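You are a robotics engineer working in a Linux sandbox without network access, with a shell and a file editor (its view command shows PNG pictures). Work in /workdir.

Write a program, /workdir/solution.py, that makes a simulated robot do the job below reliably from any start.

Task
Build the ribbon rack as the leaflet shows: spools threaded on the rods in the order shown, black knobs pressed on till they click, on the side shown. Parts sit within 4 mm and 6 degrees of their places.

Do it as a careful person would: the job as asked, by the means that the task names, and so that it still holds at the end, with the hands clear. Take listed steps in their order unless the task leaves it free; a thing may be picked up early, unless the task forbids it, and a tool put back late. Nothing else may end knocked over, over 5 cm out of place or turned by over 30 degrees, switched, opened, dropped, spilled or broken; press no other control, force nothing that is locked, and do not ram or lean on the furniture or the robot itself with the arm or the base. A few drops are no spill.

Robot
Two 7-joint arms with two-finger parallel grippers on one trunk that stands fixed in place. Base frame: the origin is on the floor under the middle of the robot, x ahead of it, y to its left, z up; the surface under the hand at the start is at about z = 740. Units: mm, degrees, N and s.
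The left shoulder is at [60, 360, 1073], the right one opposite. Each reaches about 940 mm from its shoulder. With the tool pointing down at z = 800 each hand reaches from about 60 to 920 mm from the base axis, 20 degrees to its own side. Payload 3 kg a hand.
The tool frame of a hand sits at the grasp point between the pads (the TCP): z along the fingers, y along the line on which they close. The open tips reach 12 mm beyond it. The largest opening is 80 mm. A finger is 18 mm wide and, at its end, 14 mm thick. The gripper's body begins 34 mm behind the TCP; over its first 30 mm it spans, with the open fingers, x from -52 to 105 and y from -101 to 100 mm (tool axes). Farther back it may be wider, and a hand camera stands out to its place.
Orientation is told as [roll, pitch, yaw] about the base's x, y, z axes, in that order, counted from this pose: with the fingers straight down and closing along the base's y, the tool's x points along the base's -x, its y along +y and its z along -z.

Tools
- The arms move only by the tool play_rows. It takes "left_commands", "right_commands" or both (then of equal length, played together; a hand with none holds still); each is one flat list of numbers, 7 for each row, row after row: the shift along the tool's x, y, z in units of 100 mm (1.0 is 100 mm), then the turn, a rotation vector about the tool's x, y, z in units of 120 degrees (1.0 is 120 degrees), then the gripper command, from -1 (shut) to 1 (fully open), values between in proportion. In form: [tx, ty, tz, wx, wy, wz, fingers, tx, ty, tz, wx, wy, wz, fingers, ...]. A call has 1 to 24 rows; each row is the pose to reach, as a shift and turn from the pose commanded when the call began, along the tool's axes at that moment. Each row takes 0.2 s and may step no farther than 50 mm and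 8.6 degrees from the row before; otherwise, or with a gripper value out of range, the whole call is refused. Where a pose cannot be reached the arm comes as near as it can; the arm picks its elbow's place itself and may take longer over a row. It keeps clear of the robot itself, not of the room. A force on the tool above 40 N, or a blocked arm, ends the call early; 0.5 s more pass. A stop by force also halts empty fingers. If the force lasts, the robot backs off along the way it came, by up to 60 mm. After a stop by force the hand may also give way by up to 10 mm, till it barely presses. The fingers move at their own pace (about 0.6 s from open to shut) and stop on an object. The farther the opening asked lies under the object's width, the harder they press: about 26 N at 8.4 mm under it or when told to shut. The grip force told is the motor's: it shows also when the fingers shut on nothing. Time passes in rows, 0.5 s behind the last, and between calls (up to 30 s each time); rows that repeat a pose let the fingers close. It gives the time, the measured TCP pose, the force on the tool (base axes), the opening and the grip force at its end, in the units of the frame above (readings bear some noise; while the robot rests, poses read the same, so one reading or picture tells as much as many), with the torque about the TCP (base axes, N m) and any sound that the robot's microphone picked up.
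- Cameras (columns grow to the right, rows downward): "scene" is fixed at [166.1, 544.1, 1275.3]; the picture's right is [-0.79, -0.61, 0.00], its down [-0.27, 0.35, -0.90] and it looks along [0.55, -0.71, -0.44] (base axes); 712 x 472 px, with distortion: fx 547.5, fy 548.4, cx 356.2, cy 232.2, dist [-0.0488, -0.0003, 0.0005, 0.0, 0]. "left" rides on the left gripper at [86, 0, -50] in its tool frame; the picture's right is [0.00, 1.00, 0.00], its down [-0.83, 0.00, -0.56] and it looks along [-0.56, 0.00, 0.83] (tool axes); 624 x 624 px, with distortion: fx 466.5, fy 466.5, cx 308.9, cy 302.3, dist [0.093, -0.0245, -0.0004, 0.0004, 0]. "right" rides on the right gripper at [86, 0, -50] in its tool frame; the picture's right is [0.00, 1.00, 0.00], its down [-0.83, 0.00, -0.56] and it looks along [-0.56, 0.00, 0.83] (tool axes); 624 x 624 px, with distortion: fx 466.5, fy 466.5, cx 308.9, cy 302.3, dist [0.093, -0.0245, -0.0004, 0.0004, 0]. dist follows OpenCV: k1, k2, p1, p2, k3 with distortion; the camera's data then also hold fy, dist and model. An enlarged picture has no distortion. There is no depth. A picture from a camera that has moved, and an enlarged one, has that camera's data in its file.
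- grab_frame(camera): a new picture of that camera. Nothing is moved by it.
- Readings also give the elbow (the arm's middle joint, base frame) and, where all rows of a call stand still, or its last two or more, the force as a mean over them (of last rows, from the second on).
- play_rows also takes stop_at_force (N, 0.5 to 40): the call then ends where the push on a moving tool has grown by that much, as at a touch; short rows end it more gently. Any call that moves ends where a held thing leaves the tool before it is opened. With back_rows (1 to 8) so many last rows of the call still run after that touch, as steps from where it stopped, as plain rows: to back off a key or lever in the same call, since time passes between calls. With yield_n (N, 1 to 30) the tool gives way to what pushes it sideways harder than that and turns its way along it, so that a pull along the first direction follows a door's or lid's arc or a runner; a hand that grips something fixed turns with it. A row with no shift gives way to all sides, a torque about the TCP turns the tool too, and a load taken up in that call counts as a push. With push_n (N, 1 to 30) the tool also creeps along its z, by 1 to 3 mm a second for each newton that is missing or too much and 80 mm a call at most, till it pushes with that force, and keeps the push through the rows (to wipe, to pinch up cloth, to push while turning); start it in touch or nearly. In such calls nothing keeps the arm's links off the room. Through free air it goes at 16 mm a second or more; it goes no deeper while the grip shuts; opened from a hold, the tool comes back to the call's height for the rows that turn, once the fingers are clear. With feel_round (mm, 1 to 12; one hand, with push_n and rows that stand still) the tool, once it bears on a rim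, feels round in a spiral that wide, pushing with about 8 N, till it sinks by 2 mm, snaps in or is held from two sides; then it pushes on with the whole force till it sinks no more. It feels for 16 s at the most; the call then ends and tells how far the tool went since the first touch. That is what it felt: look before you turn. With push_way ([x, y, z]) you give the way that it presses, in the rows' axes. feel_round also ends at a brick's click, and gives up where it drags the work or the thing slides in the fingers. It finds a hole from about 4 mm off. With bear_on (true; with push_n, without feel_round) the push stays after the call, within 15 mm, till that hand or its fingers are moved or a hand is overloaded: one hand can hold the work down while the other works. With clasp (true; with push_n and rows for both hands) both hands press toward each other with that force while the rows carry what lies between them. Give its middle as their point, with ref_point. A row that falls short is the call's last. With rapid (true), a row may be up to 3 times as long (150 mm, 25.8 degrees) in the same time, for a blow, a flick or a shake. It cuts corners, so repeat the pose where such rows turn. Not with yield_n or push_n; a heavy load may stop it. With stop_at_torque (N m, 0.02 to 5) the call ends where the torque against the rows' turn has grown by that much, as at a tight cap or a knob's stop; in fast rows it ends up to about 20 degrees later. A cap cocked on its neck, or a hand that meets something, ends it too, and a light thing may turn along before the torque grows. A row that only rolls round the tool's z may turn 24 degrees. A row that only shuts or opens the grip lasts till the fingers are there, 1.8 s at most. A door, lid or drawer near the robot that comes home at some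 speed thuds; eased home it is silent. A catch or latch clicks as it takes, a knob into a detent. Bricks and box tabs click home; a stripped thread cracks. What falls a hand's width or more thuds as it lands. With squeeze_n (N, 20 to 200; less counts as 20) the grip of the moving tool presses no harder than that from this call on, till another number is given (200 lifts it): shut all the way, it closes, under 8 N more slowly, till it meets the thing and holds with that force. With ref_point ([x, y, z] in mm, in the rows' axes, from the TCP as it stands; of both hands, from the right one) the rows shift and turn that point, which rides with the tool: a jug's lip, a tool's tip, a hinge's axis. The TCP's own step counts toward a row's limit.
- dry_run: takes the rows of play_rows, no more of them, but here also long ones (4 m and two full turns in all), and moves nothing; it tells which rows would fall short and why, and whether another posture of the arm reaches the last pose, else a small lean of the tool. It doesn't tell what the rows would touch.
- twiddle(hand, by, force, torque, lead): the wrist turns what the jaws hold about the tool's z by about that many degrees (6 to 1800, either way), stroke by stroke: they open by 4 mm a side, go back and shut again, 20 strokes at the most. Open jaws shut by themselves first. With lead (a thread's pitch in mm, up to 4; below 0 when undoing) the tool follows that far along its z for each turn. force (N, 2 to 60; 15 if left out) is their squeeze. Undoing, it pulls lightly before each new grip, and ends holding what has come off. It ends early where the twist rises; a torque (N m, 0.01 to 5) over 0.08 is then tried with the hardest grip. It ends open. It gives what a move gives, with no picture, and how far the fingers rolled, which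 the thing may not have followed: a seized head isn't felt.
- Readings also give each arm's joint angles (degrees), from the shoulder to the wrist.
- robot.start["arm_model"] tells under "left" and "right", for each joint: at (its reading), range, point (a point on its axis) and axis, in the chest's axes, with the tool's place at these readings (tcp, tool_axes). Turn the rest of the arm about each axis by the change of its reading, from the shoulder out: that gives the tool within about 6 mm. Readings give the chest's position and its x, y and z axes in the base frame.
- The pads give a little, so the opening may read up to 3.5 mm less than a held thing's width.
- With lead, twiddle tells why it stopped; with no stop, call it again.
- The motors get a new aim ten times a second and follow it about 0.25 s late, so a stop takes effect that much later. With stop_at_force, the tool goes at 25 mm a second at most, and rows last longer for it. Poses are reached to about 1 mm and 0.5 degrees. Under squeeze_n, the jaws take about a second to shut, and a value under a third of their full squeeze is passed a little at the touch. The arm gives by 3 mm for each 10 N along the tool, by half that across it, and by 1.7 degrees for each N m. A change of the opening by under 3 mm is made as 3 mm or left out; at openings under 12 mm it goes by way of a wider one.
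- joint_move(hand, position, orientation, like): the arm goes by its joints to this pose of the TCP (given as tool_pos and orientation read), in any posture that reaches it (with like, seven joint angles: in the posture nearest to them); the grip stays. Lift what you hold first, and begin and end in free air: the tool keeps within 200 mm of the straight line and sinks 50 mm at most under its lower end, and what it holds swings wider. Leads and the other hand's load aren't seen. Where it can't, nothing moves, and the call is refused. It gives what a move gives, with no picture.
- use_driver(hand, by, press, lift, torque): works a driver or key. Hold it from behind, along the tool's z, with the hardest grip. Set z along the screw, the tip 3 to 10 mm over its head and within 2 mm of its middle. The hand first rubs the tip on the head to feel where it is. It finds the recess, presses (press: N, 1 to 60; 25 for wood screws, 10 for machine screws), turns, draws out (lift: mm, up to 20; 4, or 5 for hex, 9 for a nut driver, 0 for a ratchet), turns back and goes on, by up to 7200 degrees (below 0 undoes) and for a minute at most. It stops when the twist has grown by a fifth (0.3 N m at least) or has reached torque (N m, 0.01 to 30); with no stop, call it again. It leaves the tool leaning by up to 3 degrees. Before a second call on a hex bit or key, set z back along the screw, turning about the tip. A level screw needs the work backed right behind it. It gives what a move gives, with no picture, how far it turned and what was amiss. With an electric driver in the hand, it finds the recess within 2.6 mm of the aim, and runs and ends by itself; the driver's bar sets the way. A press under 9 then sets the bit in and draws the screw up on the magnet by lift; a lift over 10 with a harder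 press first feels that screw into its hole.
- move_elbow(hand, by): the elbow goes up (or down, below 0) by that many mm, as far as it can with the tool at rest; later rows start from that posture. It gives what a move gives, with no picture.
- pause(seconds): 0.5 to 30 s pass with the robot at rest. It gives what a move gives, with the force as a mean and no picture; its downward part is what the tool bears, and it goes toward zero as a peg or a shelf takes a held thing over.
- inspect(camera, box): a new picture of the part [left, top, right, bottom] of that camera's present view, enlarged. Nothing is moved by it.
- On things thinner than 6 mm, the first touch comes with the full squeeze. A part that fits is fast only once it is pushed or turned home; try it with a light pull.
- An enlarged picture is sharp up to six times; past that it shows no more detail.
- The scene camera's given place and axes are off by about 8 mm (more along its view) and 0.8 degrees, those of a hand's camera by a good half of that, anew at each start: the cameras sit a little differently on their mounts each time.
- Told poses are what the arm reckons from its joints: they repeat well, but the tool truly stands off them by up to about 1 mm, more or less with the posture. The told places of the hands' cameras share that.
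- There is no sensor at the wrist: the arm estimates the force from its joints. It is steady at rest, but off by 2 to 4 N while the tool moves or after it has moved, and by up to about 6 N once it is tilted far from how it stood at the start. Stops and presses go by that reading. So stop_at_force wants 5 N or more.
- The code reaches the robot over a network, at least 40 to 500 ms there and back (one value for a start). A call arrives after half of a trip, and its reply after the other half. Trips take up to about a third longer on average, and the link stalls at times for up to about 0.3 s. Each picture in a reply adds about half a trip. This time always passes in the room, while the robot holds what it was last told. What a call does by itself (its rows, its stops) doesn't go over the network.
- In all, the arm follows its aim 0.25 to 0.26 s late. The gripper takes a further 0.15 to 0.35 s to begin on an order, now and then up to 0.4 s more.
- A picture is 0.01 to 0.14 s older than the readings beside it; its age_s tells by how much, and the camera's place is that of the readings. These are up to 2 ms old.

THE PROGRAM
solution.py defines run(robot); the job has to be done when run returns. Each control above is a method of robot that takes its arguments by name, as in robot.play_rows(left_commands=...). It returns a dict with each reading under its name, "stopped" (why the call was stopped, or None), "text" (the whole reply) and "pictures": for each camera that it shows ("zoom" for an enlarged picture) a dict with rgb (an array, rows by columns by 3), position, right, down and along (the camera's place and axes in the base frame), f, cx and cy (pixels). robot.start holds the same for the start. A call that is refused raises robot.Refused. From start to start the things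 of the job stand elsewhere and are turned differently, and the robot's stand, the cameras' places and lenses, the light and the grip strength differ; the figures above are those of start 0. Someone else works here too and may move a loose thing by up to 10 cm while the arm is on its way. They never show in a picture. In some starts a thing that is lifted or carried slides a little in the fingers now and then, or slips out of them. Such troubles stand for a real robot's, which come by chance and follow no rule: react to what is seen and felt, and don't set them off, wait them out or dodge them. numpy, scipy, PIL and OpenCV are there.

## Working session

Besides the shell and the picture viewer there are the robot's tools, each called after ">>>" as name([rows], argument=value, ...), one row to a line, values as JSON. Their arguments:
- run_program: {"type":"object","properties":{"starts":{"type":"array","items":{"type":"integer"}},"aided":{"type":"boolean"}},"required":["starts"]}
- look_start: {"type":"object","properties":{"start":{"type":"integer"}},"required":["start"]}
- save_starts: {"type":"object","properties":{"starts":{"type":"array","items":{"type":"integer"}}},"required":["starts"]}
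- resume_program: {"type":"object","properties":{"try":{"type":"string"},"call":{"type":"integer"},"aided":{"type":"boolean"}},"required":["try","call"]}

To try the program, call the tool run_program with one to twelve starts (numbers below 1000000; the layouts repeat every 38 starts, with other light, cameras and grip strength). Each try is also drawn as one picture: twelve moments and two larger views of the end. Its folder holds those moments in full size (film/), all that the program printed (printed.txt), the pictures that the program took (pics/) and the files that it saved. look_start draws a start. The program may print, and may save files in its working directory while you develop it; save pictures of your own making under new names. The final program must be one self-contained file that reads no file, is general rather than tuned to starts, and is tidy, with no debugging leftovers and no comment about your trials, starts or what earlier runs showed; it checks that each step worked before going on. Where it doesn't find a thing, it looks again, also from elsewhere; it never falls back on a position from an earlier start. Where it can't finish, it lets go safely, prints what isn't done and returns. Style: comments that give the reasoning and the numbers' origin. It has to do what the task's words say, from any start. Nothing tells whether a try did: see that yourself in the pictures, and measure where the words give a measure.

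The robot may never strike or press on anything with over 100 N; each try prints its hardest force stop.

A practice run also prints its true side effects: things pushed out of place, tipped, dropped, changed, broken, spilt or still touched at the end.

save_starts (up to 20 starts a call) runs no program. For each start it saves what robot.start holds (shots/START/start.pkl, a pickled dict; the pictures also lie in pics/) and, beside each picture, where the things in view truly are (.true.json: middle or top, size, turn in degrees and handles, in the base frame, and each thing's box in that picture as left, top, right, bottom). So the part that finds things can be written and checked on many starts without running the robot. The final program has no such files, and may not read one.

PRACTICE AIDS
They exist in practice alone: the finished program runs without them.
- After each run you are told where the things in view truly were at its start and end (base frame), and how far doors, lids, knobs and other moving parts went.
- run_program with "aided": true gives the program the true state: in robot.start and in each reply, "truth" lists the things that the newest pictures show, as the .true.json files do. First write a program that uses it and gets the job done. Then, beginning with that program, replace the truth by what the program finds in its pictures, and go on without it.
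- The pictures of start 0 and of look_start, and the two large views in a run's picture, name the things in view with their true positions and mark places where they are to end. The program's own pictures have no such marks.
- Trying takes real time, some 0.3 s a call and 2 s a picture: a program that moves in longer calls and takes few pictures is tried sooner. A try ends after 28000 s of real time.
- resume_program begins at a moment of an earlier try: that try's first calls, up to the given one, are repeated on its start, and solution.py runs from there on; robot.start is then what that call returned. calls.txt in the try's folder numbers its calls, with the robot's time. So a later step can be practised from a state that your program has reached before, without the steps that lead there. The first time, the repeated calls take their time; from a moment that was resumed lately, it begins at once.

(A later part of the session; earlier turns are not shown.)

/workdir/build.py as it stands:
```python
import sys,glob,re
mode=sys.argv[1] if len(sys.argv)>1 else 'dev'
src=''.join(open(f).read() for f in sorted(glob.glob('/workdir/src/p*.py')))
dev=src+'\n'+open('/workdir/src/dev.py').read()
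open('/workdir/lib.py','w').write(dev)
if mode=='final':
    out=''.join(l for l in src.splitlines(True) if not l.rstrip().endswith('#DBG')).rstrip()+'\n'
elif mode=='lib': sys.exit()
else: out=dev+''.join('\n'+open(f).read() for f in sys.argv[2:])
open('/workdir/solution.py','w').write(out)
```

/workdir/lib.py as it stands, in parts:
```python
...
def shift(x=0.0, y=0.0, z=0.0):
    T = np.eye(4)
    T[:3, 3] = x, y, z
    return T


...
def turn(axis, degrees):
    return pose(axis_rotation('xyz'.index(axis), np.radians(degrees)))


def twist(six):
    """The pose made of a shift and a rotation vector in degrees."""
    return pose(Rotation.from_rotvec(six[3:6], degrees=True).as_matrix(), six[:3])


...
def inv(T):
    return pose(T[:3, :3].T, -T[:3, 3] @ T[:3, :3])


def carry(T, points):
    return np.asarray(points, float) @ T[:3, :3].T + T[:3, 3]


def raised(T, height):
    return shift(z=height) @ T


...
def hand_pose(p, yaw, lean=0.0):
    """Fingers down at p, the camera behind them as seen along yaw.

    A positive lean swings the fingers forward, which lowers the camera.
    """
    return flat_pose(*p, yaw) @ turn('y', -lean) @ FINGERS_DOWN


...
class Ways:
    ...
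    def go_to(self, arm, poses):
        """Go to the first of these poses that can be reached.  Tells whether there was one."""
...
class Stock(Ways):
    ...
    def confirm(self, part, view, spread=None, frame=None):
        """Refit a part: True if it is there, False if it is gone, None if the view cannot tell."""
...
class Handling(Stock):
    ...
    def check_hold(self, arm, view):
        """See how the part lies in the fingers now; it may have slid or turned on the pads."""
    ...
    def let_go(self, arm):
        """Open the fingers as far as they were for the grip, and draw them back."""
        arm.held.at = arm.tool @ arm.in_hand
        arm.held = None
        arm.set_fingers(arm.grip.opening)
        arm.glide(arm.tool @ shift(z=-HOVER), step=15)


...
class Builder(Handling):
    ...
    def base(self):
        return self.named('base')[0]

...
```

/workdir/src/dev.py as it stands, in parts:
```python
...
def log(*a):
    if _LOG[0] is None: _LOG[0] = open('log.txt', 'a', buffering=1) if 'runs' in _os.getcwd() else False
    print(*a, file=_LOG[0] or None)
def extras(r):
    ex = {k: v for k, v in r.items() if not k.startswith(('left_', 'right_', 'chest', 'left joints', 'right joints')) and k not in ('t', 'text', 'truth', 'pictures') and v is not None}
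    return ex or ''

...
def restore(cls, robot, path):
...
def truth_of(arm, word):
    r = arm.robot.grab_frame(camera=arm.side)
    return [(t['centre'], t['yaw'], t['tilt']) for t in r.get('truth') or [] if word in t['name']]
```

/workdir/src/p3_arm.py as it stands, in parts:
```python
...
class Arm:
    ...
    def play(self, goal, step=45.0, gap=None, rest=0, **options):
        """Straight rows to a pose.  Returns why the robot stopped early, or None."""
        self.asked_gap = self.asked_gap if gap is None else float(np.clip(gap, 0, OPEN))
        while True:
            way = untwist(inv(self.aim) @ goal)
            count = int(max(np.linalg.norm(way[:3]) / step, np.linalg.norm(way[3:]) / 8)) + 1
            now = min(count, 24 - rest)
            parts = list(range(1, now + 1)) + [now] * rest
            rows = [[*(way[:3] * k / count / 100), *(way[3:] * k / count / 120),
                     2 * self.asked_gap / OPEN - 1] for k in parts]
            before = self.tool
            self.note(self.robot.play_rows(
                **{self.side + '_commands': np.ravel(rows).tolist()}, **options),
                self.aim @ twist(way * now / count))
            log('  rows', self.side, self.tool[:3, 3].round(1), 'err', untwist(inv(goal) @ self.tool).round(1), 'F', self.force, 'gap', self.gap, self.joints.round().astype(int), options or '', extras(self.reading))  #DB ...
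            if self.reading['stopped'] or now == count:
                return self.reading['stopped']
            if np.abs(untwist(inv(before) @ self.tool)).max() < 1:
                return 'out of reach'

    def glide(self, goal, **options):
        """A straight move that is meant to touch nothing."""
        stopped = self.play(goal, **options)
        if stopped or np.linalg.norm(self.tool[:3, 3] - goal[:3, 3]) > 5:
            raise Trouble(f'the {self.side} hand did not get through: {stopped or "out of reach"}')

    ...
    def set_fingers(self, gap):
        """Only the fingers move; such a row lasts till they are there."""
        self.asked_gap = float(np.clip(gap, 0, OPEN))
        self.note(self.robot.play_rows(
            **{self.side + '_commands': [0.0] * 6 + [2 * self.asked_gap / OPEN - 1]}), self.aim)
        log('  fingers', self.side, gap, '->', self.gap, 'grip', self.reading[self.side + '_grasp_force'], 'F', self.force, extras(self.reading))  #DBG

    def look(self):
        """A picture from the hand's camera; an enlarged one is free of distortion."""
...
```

>>> resume_program(try="010_start2", call=29, aided=true)

```text
start 2: the program crashed; ended at 79 s after 24 calls; force stops 0; side effects: none; picture: runs/011_start2/film.png
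truly, at the start (base frame, mm): ribbon rack base middle [765.0, -43.0, 758.0], turned -89.0 degrees; notched rack side middle [788.0, 95.0, 811.0], turned -89.0 degrees; cross rail middle [793.0, 147.0, 759.0], turned -1.0 degrees; ribbon rod middle [609.0, 65.0, 822.0], turned -89.0 degrees; small red ribbon spool middle [760.0, -301.0, 759.0], turned -89.0 degrees; small orange ribbon spool middle [715.0, 222.0, 759.0], turned 9.0 degrees; small yellow ribbon spool middle [633.0, -276.0, 759.0], turned 94.0 degrees; small green ribbon spool middle [610.0, 184.0, 759.0], turned 49.0 degrees; small teal ribbon spool middle [854.0, -300.0, 759.0], turned -89.0 degrees; notched rack side middle [792.0, -181.0, 811.0], turned -89.0 degrees; cross rail middle [797.0, -233.0, 759.0], turned 3.0 degrees; ribbon rod middle [611.0, -155.0, 822.0], turned -89.0 degrees; small blue ribbon spool middle [848.0, 216.0, 759.0], turned -89.0 degrees; small purple ribbon spool middle [650.0, -360.0, 759.0], turned 175.0 degrees; small pink ribbon spool middle [620.0, 286.0, 759.0], turned 92.0 degrees; small white ribbon spool middle [738.0, -389.0, 759.0], turned 124.0 degrees
truly, at the end (base frame, mm): ribbon rack base middle [763.0, -43.0, 758.0], turned -89.0 degrees; notched rack side middle [788.0, 95.0, 811.0], turned -89.0 degrees; cross rail middle [793.0, 147.0, 759.0], turned -1.0 degrees; ribbon rod middle [609.0, 65.0, 822.0], turned -89.0 degrees; small red ribbon spool middle [760.0, -301.0, 759.0], turned -89.0 degrees; small orange ribbon spool middle [715.0, 222.0, 759.0], turned 9.0 degrees; small yellow ribbon spool middle [633.0, -276.0, 759.0], turned 94.0 degrees; small green ribbon spool middle [610.0, 184.0, 759.0], turned 49.0 degrees; small teal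 ribbon spool middle [854.0, -300.0, 759.0], turned -89.0 degrees; notched rack side middle [791.0, -181.0, 811.0], turned -89.0 degrees; cross rail middle [797.0, -233.0, 759.0], turned 3.0 degrees; ribbon rod middle [611.0, -155.0, 822.0], turned -89.0 degrees; small blue ribbon spool middle [848.0, 216.0, 759.0], turned -89.0 degrees; small purple ribbon spool middle [650.0, -360.0, 759.0], turned 175.0 degrees; small pink ribbon spool middle [620.0, 286.0, 759.0], turned 92.0 degrees; small white ribbon spool middle [738.0, -389.0, 759.0], turned 124.0 degrees
Traceback (most recent call last):
  File "solution.py", line 1550, in run
    arm.glide(raised(arm.aim,80)); w.confirm(w.base,arm.look(),(15,15,1,.2,.2,5))
    ~~~~~~~~~^^^^^^^^^^^^^^^^^^^^
  File "solution.py", line 494, in glide
    raise Trouble(f'the {self.side} hand did not get through: {stopped or "out of reach"}')
<run_path>.Trouble: the right hand did not get through: out of reach
```

```bash
cd /workdir; cat runs/011_start2/log.txt | grep -v "ratio\|spot " | cut -c1-400; wc -l solution.py
```

```text
  swing right [745.2 -43.6 839.4] err [-0.3 -0.1  0.3  0.2  0.   0. ] gap 79.9 [23 54  3 70 -3 56 26] dq 0.9 t 57.3 
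  view v001 call 3 seen-aim [-0.26 -0.02 -0.19] [-0.17 -0.02  0.05]
  rows right [745.  -43.9 829.5] err [-0.1 -0.4  0.2  0.1 -0.1 -0.1] F [-0.1 -1.  -0.3] gap 79.9 [23 54  3 70 -3 55 26]  
  view v002 call 5 seen-aim [-0.23 -0.49 -0.13] [-0.16 -0.04  0.01]
  rows right [745.  -43.9 829.5] err [ 0.3 -0.4  0.2  0.1 -0.1  0. ] F [-0.1 -0.9 -0.3] gap 79.9 [23 54  3 70 -3 55 26]  
  view v003 call 7 seen-aim [-0.55 -0.48 -0.16] [-0.16 -0.04  0.01]
  rows right [745.5 -42.9 829.5] err [-0.2  0.2  0.2  0.1  0.  -0.1] F [-0.2  0.1  1. ] gap 79.9 [23 55  3 70 -3 55 26]  
  view v004 call 9 seen-aim [ 0.26 -0.16 -0.35] [-0.17 -0.03  0.03]
  rows right [745.  -43.7 829.8] err [-0.1 -0.2 -0.1  0.1 -0.1  0. ] F [-0.9 -0.3 -0.6] gap 79.9 [23 54  3 70 -3 55 26]  
  view v005 call 11 seen-aim [-0.25 -0.24 -0.26] [-0.16 -0.04  0.02]
  rows right [754.4 -33.7 829.5] err [ 0.5 -0.2  0.2  0.2  0.  -0.1] F [-0.5 -1.2 -0.9] gap 79.9 [24 58  3 64 -3 58 26]  
  view v006 call 13 seen-aim [-0.54 -0.09 -0.08] [-0.18 -0.01  0.01]
  rows right [745.  -43.1 829.8] err [-0.1  0.4 -0.1  0.1 -0.1  0. ] F [-0.2  0.4 -1.2] gap 79.9 [23 55  3 70 -3 55 26]  
  view v007 call 15 seen-aim [-0.87 -0.31 -0.3 ] [-0.16 -0.01  0.04]
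  rows right [744.8 -43.2 839.7] err [0.1 0.3 0.  0.1 0.  0. ] F [ 0.6  0.  -0.5] gap 79.9 [23 54  3 71 -3 56 26]  
  view v008 call 17 seen-aim [-0.12  0.07 -0.  ] [-0.17 -0.04  0.02]
  rows right [744.9 -43.4 785.7] err [-0.1  0.1 -1.   0.1 -0.1 -0.1] F [-0.9 -0.5  0.8] gap 79.9 [23 59  3 69 -3 52 26]  
  rows right [745.4 -43.4 779.6] err [-0.6  0.1 -3.9 -0.  -0.2 -0.1] F [ 1.7 -0.6 -0.6] gap 79.9 [23 60  3 68 -3 52 25] {'stop_at_force': 8} {'stopped': "stopped in row 3 (right hand): the force on the tool changed by as much as was asked; the commanded pose now lies on the row's line, as far along as the tool got", 'stopped in row 3 (right hand)': "the force on the tool changed by as much as was 
[([765.0, -43.0, 758.0], -89.0, 0)]
  rows right [732.7 -43.2 779.7] err [-2.3  0.2 -0.1 -0.  -0.5 -0.1] F [ 5.2 -0.1 10.2] gap 79.9 [23 57  2 74 -3 49 26] {'push_n': 10} 
[([763.0, -43.0, 758.0], -89.0, 0)]
  rows right [731.8 -31.7 779.6] err [-1.4 -0.2  0.  -0.  -0.3 -0.1] F [ 1.7 -3.3 10.7] gap 79.9 [25 58  2 72 -2 50 31] {'push_n': 10} 
[([763.0, -43.0, 758.0], -89.0, 0)]
  rows right [729.9 -31.6 853. ] err [ 0.5 -0.2  6.6 -0.  -0.1  0. ] F [ 0.8 -1.2 -0.1] gap 79.9 [25 50  2 75 -2 55 31]  
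1561 solution.py
```

```bash
cd /workdir && python3 - <<'E'
s=open('/workdir/src/p3_arm.py').read()
s=s.replace("""                self.aim @ twist(way * now / count))""","""                None if 'push_n' in options else self.aim @ twist(way * now / count))""")
s=s.replace("goal[:3, 3]) > 5:","goal[:3, 3]) > 8:")
open('/workdir/src/p3_arm.py','w').write(s)
s=open('/workdir/src/dev.py').read()
s=s.replace("and v is not None}","and v is not None and not k.startswith('stopped in')}\n    if 'stopped' in ex: ex['stopped'] = ex['stopped'][:110]")
s=s.replace("[(t['centre'], t['yaw'], t['tilt']) for t in r.get('truth') or [] if word in t['name']]","[(t['name'][-9:], t['centre'], t['yaw'], t['tilt']) for t in r.get('truth') or [] if any(x in t['name'] for x in word.split())]")
open('/workdir/src/dev.py','w').write(s)
E
cat > x3.py <<'E'
def run(robot):
    w=restore(Builder,robot,'/workdir/runs/010_start2/state_side1.pkl')
    L,R=w.arms; arm=L
    log(truth_of(arm,'base side'))
    T=raised(arm.aim,1)
    arm.glide(T)
    c=w.base.middle
    for d,a in [((-25,0,0),0),((-25,-20,0),0),((-15,0,0),6),((-25,0,0),0)]:
        arm.glide(shift(*d)@shift(*c)@turn('z',a)@shift(*-c)@T,step=4,rest=1); log(d,a,truth_of(arm,'base side'))
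        w.check_hold(arm,arm.look())
    w.let_go(arm)
    w.confirm(w.base,arm.look(),(15,15,1,.2,.2,5))
    arm.set_fingers(0)
    M=w.mat.at
    for y in (100,):
      w.go_to(arm,[M@hand_pose((60,y,250),0,60)])
      for z in (260,190):
        arm.glide(M@hand_pose((100,y,z),0,60))
        arm.play(M@hand_pose((170,y,z),0,60),step=3,stop_at_force=6)
        log('LEAFLET',z,carry(inv(M)@arm.tool,[(9,0,12),(-9,0,12)]))
        arm.look()
        arm.glide(M@hand_pose((100,y,z),0,60))
E
python3 build.py dev x3.py; python3 -c "import solution"
```

```text
(no output)
```

>>> resume_program(try="010_start2", call=49, aided=true)

```text
start 2: the program ran to its end; ended at 121 s after 28 calls; force stops 0; side effects: none; picture: runs/012_start2/film.png
truly, at the start (base frame, mm): ribbon rack base middle [765.0, -43.0, 758.0], turned -89.0 degrees; notched rack side middle [788.0, 95.0, 811.0], turned -89.0 degrees; cross rail middle [793.0, 147.0, 759.0], turned -1.0 degrees; ribbon rod middle [609.0, 65.0, 822.0], turned -89.0 degrees; small red ribbon spool middle [760.0, -301.0, 759.0], turned -89.0 degrees; small orange ribbon spool middle [715.0, 222.0, 759.0], turned 9.0 degrees; small yellow ribbon spool middle [633.0, -276.0, 759.0], turned 94.0 degrees; small green ribbon spool middle [610.0, 184.0, 759.0], turned 49.0 degrees; small teal ribbon spool middle [854.0, -300.0, 759.0], turned -89.0 degrees; notched rack side middle [792.0, -181.0, 811.0], turned -89.0 degrees; cross rail middle [797.0, -233.0, 759.0], turned 3.0 degrees; ribbon rod middle [611.0, -155.0, 822.0], turned -89.0 degrees; small blue ribbon spool middle [848.0, 216.0, 759.0], turned -89.0 degrees; small purple ribbon spool middle [650.0, -360.0, 759.0], turned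 175.0 degrees; small pink ribbon spool middle [620.0, 286.0, 759.0], turned 92.0 degrees; small white ribbon spool middle [738.0, -389.0, 759.0], turned 124.0 degrees
truly, at the end (base frame, mm): ribbon rack base middle [740.0, -43.0, 758.0], turned -89.0 degrees; notched rack side middle [739.0, 19.0, 815.0], turned -89.0 degrees; cross rail middle [793.0, 147.0, 759.0], turned -1.0 degrees; ribbon rod middle [609.0, 65.0, 822.0], turned -89.0 degrees; small red ribbon spool middle [760.0, -301.0, 759.0], turned -89.0 degrees; small orange ribbon spool middle [715.0, 222.0, 759.0], turned 9.0 degrees; small yellow ribbon spool middle [633.0, -276.0, 759.0], turned 94.0 degrees; small green ribbon spool middle [610.0, 184.0, 759.0], turned 49.0 degrees; small teal ribbon spool middle [854.0, -300.0, 759.0], turned -89.0 degrees; notched rack side middle [791.0, -181.0, 811.0], turned -89.0 degrees; cross rail middle [797.0, -233.0, 759.0], turned 3.0 degrees; ribbon rod middle [611.0, -155.0, 822.0], turned -89.0 degrees; small blue ribbon spool middle [848.0, 216.0, 759.0], turned -89.0 degrees; small purple ribbon spool middle [650.0, -360.0, 759.0], turned 175.0 degrees; small pink ribbon spool middle [620.0, 286.0, 759.0], turned 92.0 degrees; small white ribbon spool middle [738.0, -389.0, 759.0], turned 124.0 degrees
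```

```bash
cd /workdir; cat runs/012_start2/log.txt | grep -v "ratio\|spot " | cut -c1-330
```

```text
[('rack base', [765.0, -43.0, 758.0], -89.0, 0), ('rack side', [764.0, 19.0, 815.0], -89.0, 0), ('rack side', [792.0, -181.0, 811.0], -89.0, 0)]
  rows left [776.4  19.8 845. ] err [ 0.1  0.5  1.9  0.  -0.3 -0. ] F [-2.  -0.5 -1.1] gap 11.8 [27 56 -1 68 -5 47 30]  
  rows left [751.8  19.6 845.4] err [-0.3  0.3  1.6 -0.1 -0.4 -0.1] F [3.2 0.  0.5] gap 11.8 [28 51 -2 77 -6 42 32]  
(-25, 0, 0) 0 [('rack base', [741.0, -43.0, 758.0], -89.0, 0), ('rack side', [739.0, 20.0, 816.0], -89.0, 0), ('rack side', [791.0, -181.0, 811.0], -89.0, 0)]
  view v001 call 6 seen-aim [ 0.26  0.35 -1.3 ] [ 0.02 -0.43  0.21]
   hold side support 0.89 share 0.56 moved [ 0.75 -0.09 -0.71 -0.06 -0.11  0.05]
  rows left [751.2  -0.2 845.1] err [ 0.3  0.5  1.8 -0.4 -0.2  0.1] F [-0.4  2.4  1.1] gap 11.8 [30 53 -2 73 -6 45 33]  
(-25, -20, 0) 0 [('rack base', [740.0, -61.0, 758.0], -89.0, 0), ('rack side', [739.0, 0.0, 816.0], -89.0, 1), ('rack side', [791.0, -181.0, 811.0], -89.0, 0)]
  view v002 call 9 seen-aim [ 0.05  0.56 -1.57] [ 0.28 -0.26  0.01]
   hold side support 0.87 share 0.55 moved [-0.06  0.04  0.05 -0.14  0.2   0.03]
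  rows left [754.6  20.  845.3] err [ 0.3 -0.1  1.6  0.1 -0.3  0.2] F [-0.6 -2.7  0.7] gap 11.8 [29 52 -3 76 -5 44 37]  
(-15, 0, 0) 6 [('rack base', [749.0, -44.0, 758.0], -83.0, 0), ('rack side', [742.0, 19.0, 816.0], -83.0, 0), ('rack side', [791.0, -181.0, 811.0], -89.0, 0)]
  view v003 call 12 seen-aim [-0.05 -0.15 -1.7 ] [-0.08 -0.38 -0.18]
   hold side support 0.89 share 0.55 moved [ 0.44 -0.04 -0.54  0.23 -0.77 -0.05]
  rows left [751.6  19.5 845.4] err [-0.1  0.2  1.6  0.1 -0.4 -0.1] F [-0.9 -1.3  0.8] gap 11.8 [28 51 -2 77 -5 42 32]  
(-25, 0, 0) 0 [('rack base', [740.0, -43.0, 758.0], -89.0, 0), ('rack side', [739.0, 19.0, 816.0], -89.0, 0), ('rack side', [791.0, -181.0, 811.0], -89.0, 0)]
  view v004 call 15 seen-aim [ 0.07  0.16 -1.62] [-0.19 -0.42  0.16]
   hold side support 0.9 share 0.55 moved [-0.22 -0.02  0.21 -0.04  0.24  0.02]
  fingers left 34 -> 34.0 grip 0.1 F [-0.5 -0.3  0.6] 
  rows left [737.2  20.1 916.5] err [0.9 0.5 2.5 0.  0.  0. ] F [-0.2  0.3 -0.3] gap 34.0 [28 42 -1 82 -6 46 32]  
  view v005 call 18 seen-aim [-0.4   0.86 -1.75] [-0.07 -0.01  0.06]
   confirm base support 0.66 share 0.55 True moved [20.8  0.9 -0.2  0.1 -0.   0.3] at [785.4 -42.5 757.5]
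  fingers left 0 -> 0.0 grip 29.4 F [0.1 0.5 0.1] 
  swing left [809.3  53.2 949.8] err [-0.1  0.8  0.3  0.1 -0.1  0.1] gap 0.0 [ 16  44  11  80 -54  36  64] dq 0.3 t 102.9 
  swing left [849.4  58.5 999.1] err [-0.1  0.4  0.  -0.2  0.  -0.1] gap 0.0 [   5   47   22   77 -100   27   97] dq 1.5 t 105.0 
  rows left [ 888.5   58.6 1009.2] err [ 0.2 -0.  -0.8 -0.1  0.2  0.1] F [-1.7  0.2  2.3] gap 0.0 [  5  54  24  64 -93  27  85]  
  rows left [ 943.3   59.3 1010. ] err [  7.1  -0.1 -14.4   0.1  -0.    0.2] F [-1.2  0.2  2.6] gap 0.0 [  9  74  30  33 -80  30  60] {'stop_at_force': 6} {'stopped': 'stopped in row 21 (left hand): the force on the tool changed by as much as was asked; the commanded pose now l'}
LEAFLET 260 [[159.9   99.95 247.21]
 [168.9   99.89 262.79]]
  view v006 call 24 seen-aim [-0.44 -0.13 -0.16] [-0.07  0.08 -0.04]
  rows left [ 889.7   58.2 1009.1] err [-0.3 -0.5  0.3  0.2 -0.   0.2] F [-2.   1.1  2.3] gap 0.0 [  6  54  22  64 -92  26  85]  
  rows left [889.3  58.3 938.8] err [ 0.2 -0.4  0.1  0.2  0.1  0.2] F [-1.5  1.1  2.5] gap 0.0 [  8  60  18  61 -98  24  94]  
  rows left [935.6  59.2 938.8] err [ 12.   -0.1 -20.4   0.1   0.1   0.2] F [-1.8  1.7  2.8] gap 0.0 [ 10  77  25  35 -85  26  70] {'stop_at_force': 6} {'stopped': 'stopped in row 18 (left hand): the force on the tool changed by as much as was asked; the commanded pose now l'}
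LEAFLET 190 [[152.17  99.96 176.  ]
 [161.2   99.89 191.57]]
  view v007 call 28 seen-aim [-0.73  0.05  0.38] [-0.13 -0.04 -0.04]
  rows left [888.9  58.6 939.9] err [-0.6 -0.1 -0.8 -0.2 -0.  -0.2] F [-2.1  0.   2.1] gap 0.0 [  9  60  16  61 -97  23  94]  
```

```bash
cd /workdir && ls && wc -l src/*.py && cat build.py
```

```text
__pycache__
base.py
build.py
c1.py
cal6_0.npy
cal6_1.npy
dims.py
kin.py
lib.py
m1.py
m2.py
pics
room.py
runs
sheet.py
shots
solution.py
src
start0
t1.py
t2.py
t3.py
tab.py
v
vis0.py
vs.py
x1.py
x2.py
x3.py
   72 src/dev.py
  175 src/p1_geometry.py
  112 src/p2_kit.py
  249 src/p3_arm.py
  345 src/p4_vision.py
  133 src/p5_ways.py
  225 src/p6_stock.py
  188 src/p7_handling.py
   32 src/p8_steps.py
 1531 total
import sys,glob,re
mode=sys.argv[1] if len(sys.argv)>1 else 'dev'
src=''.join(open(f).read() for f in sorted(glob.glob('/workdir/src/p*.py')))
dev=src+'\n'+open('/workdir/src/dev.py').read()
open('/workdir/lib.py','w').write(dev)
if mode=='final':
    out=''.join(l for l in src.splitlines(True) if not l.rstrip().endswith('#DBG')).rstrip()+'\n'
elif mode=='lib': sys.exit()
else: out=dev+''.join('\n'+open(f).read() for f in sys.argv[2:])
open('/workdir/solution.py','w').write(out)
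```

```bash
cd /workdir && cat src/p1_geometry.py src/p2_kit.py
```

```text
"""Builds the ribbon rack of the leaflet with two arms and their hand cameras.

The leaflet's steps: 1 the base, 2 two sides into its slots, 3 two cross rails
into the sides' seats, 4 the upper rod, 5 the lower rod.  Each rod is threaded
where it stands in its holder, closed with a black knob, and laid in the notches
with the knob on the right, seen from the rack's low end.

Every step goes the same way: find the part by fitting its edges to a picture,
choose a grip that the arm can make at both ends of the way without touching
anything, look at how the part lies in the fingers, set it in by feel, and look
at the result.  Units are mm, degrees and N; a pose is a 4 x 4 matrix.
"""
import itertools
from collections import namedtuple

import cv2
import numpy as np
from scipy.optimize import linear_sum_assignment
from scipy.sparse.csgraph import dijkstra
from scipy.spatial import ConvexHull
from scipy.spatial.transform import Rotation


class Trouble(Exception):
    """An attempt went wrong; the caller may look again and retry."""


class OutOfReach(Trouble):
    """No grip serves; the part, or what it goes into, has to be moved first."""


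class Dropped(Trouble):
    """A held part has left the fingers."""


# --------------------------------------------------------------------------
# Poses and convex solids
# --------------------------------------------------------------------------

X_AXIS, Y_AXIS, Z_AXIS = np.eye(3)
FINGERS_DOWN = np.diag([-1.0, 1.0, -1.0, 1.0])      # the tool at orientation [0, 0, 0]


def unit(v):
    return v / (np.linalg.norm(v, axis=-1, keepdims=True) + 1e-12)


def shift(x=0.0, y=0.0, z=0.0):
    T = np.eye(4)
    T[:3, 3] = x, y, z
    return T


def axis_rotation(axis, angle):
    """Rotation matrices about the x, y or z axis (0, 1, 2), for one angle or many (radians)."""
    i, j = (axis + 1) % 3, (axis + 2) % 3
    R = np.zeros(np.shape(angle) + (3, 3))
    R[..., axis, axis] = 1
    R[..., i, i] = R[..., j, j] = np.cos(angle)
    R[..., j, i] = np.sin(angle)
    R[..., i, j] = -R[..., j, i]
    return R


def pose(R, p=(0, 0, 0)):
    T = shift(*p)
    T[:3, :3] = R
    return T


def turn(axis, degrees):
    return pose(axis_rotation('xyz'.index(axis), np.radians(degrees)))


def twist(six):
    """The pose made of a shift and a rotation vector in degrees."""
    return pose(Rotation.from_rotvec(six[3:6], degrees=True).as_matrix(), six[:3])


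def untwist(T):
    return np.r_[T[:3, 3], Rotation.from_matrix(T[:3, :3]).as_rotvec(degrees=True)]


def inv(T):
    return pose(T[:3, :3].T, -T[:3, 3] @ T[:3, :3])


def carry(T, points):
    return np.asarray(points, float) @ T[:3, :3].T + T[:3, 3]


def raised(T, height):
    return shift(z=height) @ T


def heading(v):
    return np.degrees(np.arctan2(v[1], v[0]))


def angle_between(a, b):
    return np.degrees(np.arccos(np.clip(unit(a) @ unit(b), -1, 1)))


def wrap(degrees, period=360):
    return (degrees + period / 2) % period - period / 2


def flat_pose(x, y, z, yaw):
    return shift(x, y, z) @ turn('z', yaw)


def axis_pose(p, axis):
    """A pose at p whose z is the given axis and whose x is level."""
    z = unit(np.asarray(axis, float))
    x = unit(np.cross(Z_AXIS, z)) if abs(z[2]) < 0.9999 else unit(X_AXIS - z[0] * z)
    return pose(np.c_[x, np.cross(z, x), z], p)


def hand_pose(p, yaw, lean=0.0):
    """Fingers down at p, the camera behind them as seen along yaw.

    A positive lean swings the fingers forward, which lowers the camera.
    """
    return flat_pose(*p, yaw) @ turn('y', -lean) @ FINGERS_DOWN


def box(xs, ys, zs):
    return np.array(list(itertools.product(xs, ys, zs)), float)


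def ring(radius, z, count=16):
    a = np.arange(count) * 2 * np.pi / count
    return np.c_[radius * np.cos(a), radius * np.sin(a), np.full(count, float(z))]


def lathe(*profile):
    return np.vstack([ring(r, z) for r, z in profile])


class Solid:
    """The convex hull of some points, kept as the planes that bound it."""

    def __init__(self, corners):
        hull = ConvexHull(corners)
        self.corners, self.faces = np.asarray(corners, float), hull.simplices
        planes = np.unique(hull.equations.round(5) + 0.0, axis=0)
        self.normals, self.offsets = planes[:, :3], planes[:, 3]
        self.middle = (self.corners.min(0) + self.corners.max(0)) / 2
        self.radius = np.linalg.norm(self.corners - self.middle, axis=1).max()

    def distance(self, points):
        """How far the points lie outside; near an edge this errs on the small side."""
        return (self.normals @ points.T + self.offsets[:, None]).max(0)

    def blocks(self, eye, points, grow=0.0):
        """Which of the lines from the eye to the points pass through the solid."""
        start = self.normals @ eye + self.offsets - grow
        rate = (points - eye) @ self.normals.T + 1e-9
        at = -start / rate
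        enter = np.where(rate < 0, at, 0).max(1)
        leave = np.where(rate > 0, at, 1).min(1)
        return np.maximum(enter, 0) < np.minimum(leave, 1)

    def skin(self, spacing):
        """Points that cover the surface about so far apart."""
        found = [self.corners]
        for a, b, c in self.corners[self.faces]:
            n = int(2 * max(map(np.linalg.norm, (a - b, b - c, c - a))) / spacing) + 1
            i, j = np.triu_indices(n + 1)
            found.append(a + np.outer(i, b - a) / n + np.outer(j - i, c - a) / n)
        found = np.vstack(found)
        first = np.unique(np.round(found / spacing), axis=0, return_index=True)[1]
        return np.vstack([self.corners, found[first]])


# --------------------------------------------------------------------------
# The kit and the room.  All sizes were measured in enlarged pictures.
# --------------------------------------------------------------------------

BENCH_Z, MAT_Z = 740.0, 749.0
# The mat's frame: its origin lies on the mat midway between the sides' stands,
# x points to the back wall, y to the left.
MAT_X, MAT_Y = (-236.0, 104.0), (-377.5, 379.5)
BENCH_FRONT = -285.0
STANDS = (138.0, -138.0)                       # y of the stands that hold the sides
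HOLDERS = ((-180.0, 110.0), (-180.0, -110.0))  # the blocks in which the rods stand

# The base's frame, which is the rack's: x toward the tall end, y to the left.
SLOT_Y, SLOT_FLOOR, BASE_TOP = 62.25, 4.0, 18.0
# A side's upper outline as (x, height over its foot).  The rail seats are 13 wide
# and 8 deep; the rods' notches are U-shaped and widen at the mouth.
SIDE_OUTLINE = [(-90, 45), (-82.5, 45), (-82.5, 37), (-69.5, 37), (-69.5, 45), (-62, 45),
                (-49, 66), (-41, 66), (-37.5, 61), (-37.5, 49), (-34.5, 44), (-25.5, 44),
                (-22.5, 49), (-22.5, 61), (-19, 66), (-8, 70), (9, 111), (19, 111),
                (22.5, 106), (22.5, 94), (25.5, 89), (34.5, 89), (37.5, 94), (37.5, 106),
                (41, 111), (51, 113), (62, 125), (69.5, 125), (69.5, 117), (82.5, 117),
                (82.5, 125), (90, 125)]
# Where a rail's underside and a rod's axis come to lie, as (x, z) in the rack's frame.
# A rail's own notches are 6 deep.
RAIL_PLACES = {'front': (-76.0, SLOT_FLOOR + 37 - 6), 'rear': (76.0, SLOT_FLOOR + 117 - 6)}
ROD_PLACES = {'upper': (30.0, SLOT_FLOOR + 95), 'lower': (-30.0, SLOT_FLOOR + 50)}
# The leaflet's order, from the rod's wooden head to the black knob.
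SPOOL_ORDER = {'upper': ('blue', 'purple', 'pink', 'white', 'black'),
               'lower': ('red', 'orange', 'yellow', 'green', 'teal')}

# Turned parts as (radius, z).  A knob is shaped like the rod's own head; z runs from
# its closed end to the flange with the socket.
KNOB_PROFILE = [(0, 0), (9, 0), (12, 2.5), (12, 12.5), (7, 14.5), (7, 28.5), (11, 30.5),
                (11, 32), (0, 32)]
ROD_PROFILE = KNOB_PROFILE[:-1] + [(5, 32), (5, 144.5), (3.5, 146), (0, 146)]
KNOB_LENGTH, ROD_LENGTH = 32.0, 146.0
LOADED_LENGTH = 167.0          # knob home: the two necks then lie as far apart as the slots
SPOOL_RADIUS, SPOOL_HEIGHT = 28.0, 20.0
SPOOL_RINGS = (6.1, 11.1, 22.8, 28.0)   # hole, card, coloured label, card


def side_slab(x0, x1, *tops):
    """A convex piece of a side between x0 and x1 under the given upper corners."""
    return [(x, y, z) for x, z in ((x0, 0), (x1, 0), *tops) for y in (-6, 6)]


SOLIDS = {kind: [Solid(corners) for corners in pieces] for kind, pieces in {
    'base': [box((-102, 102), (-85, 85), (0, BASE_TOP))],
    'side': [side_slab(-90, -62, (-90, 45), (-62, 45)),
             side_slab(-62, -8, (-62, 45), (-49, 66), (-8, 70)),
             side_slab(-8, 51, (-8, 70), (9, 111), (51, 113)),
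             side_slab(51, 90, (51, 113), (62, 125), (90, 125))],
    'rail': [box((-80, 80), (-6, 6), (0, 20))],
    'spool': [lathe((SPOOL_RADIUS, -10), (SPOOL_RADIUS, 10))],
    'knob': [lathe(*KNOB_PROFILE[1:5]), lathe(*KNOB_PROFILE[4:6]), lathe(*KNOB_PROFILE[5:8])],
    'rod': [lathe(*ROD_PROFILE[1:5]), lathe(*ROD_PROFILE[4:6]), lathe(*ROD_PROFILE[5:8]),
            lathe(*ROD_PROFILE[8:11])],
    'loaded rod': [lathe((12, 0), (12, LOADED_LENGTH)),
                   lathe((SPOOL_RADIUS + 1, 32), (SPOOL_RADIUS + 1, 135))],
    'stand': [box((-99, 99), (-17.3, 17.3), (0, 12))],
    'holder': [box((-24, 24), (-24, 24), (0, 9))],
    'mat': [box(MAT_X, MAT_Y, (-30, 0))],
    'bench': [box((-900, 300), (-900, 900), (-60, BENCH_Z - MAT_Z))],
    'room': [box((102, 300), (-475, 475), (76, 106)),                    # the leaflet's ledge
             [(x, y, z) for x, z in ((118, 100), (190, 390), (300, 390), (300, 100))
              for y in (-475, 475)],                                     # leaflets
             box((195, 300), (-600, 600), (-60, 900)),                   # back wall
             box((0, 300), (-600, 600), (515, 900)),                     # shelf with its lamp
             box((-340, 300), (-900, -565), (-60, 1200)),                # cabinet
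             box((-340, 300), (565, 900), (-60, 1200))],                 # left wall
    'unseen': [box((-260, 120), (-420, 420), (-60, 160))],
    'cloths': [box((-230, 70), (-560, -392), (-20, 35)), box((-120, 70), (395, 560), (-20, 35))],
}.items()}
# The mat as it is laid out at the start.
SOLIDS['layout'] = [Solid(solid.corners + (0, y, 0))
                    for solid in SOLIDS['side'] + SOLIDS['stand'] for y in STANDS]
SKINS = {kind: np.vstack([solid.skin(6) for solid in SOLIDS[kind]])
         for kind in ('side', 'rail', 'spool', 'knob', 'loaded rod')}


class Thing:
    """Something whose shape is known, with its pose as last seen."""

    def __init__(self, kind, at, name=None):
        self.kind, self.at, self.name = kind, at, name or kind
        self.fitted = False      # True once it is built in

    @property
    def solids(self):
        return SOLIDS[self.kind]

    @property
    def middle(self):
        corners = np.vstack([solid.corners for solid in self.solids])
        return carry(self.at, (corners.min(0) + corners.max(0)) / 2)


def clearance(points, radii, things, enough=40.0):
    """The smallest gap between some balls (radius 0 for points) and the things."""
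    middle = (points.min(0) + points.max(0)) / 2
    spread = np.linalg.norm(points.max(0) - middle) + np.max(radii)
    gap = enough
    for thing in things:
        back, local = inv(thing.at), None
        centre = carry(back, middle)
        for solid in thing.solids:
            if (solid.normals @ centre + solid.offsets).max() - spread < gap:
                local = carry(back, points) if local is None else local
                gap = min(gap, (solid.distance(local) - radii).min())
    return gap
```

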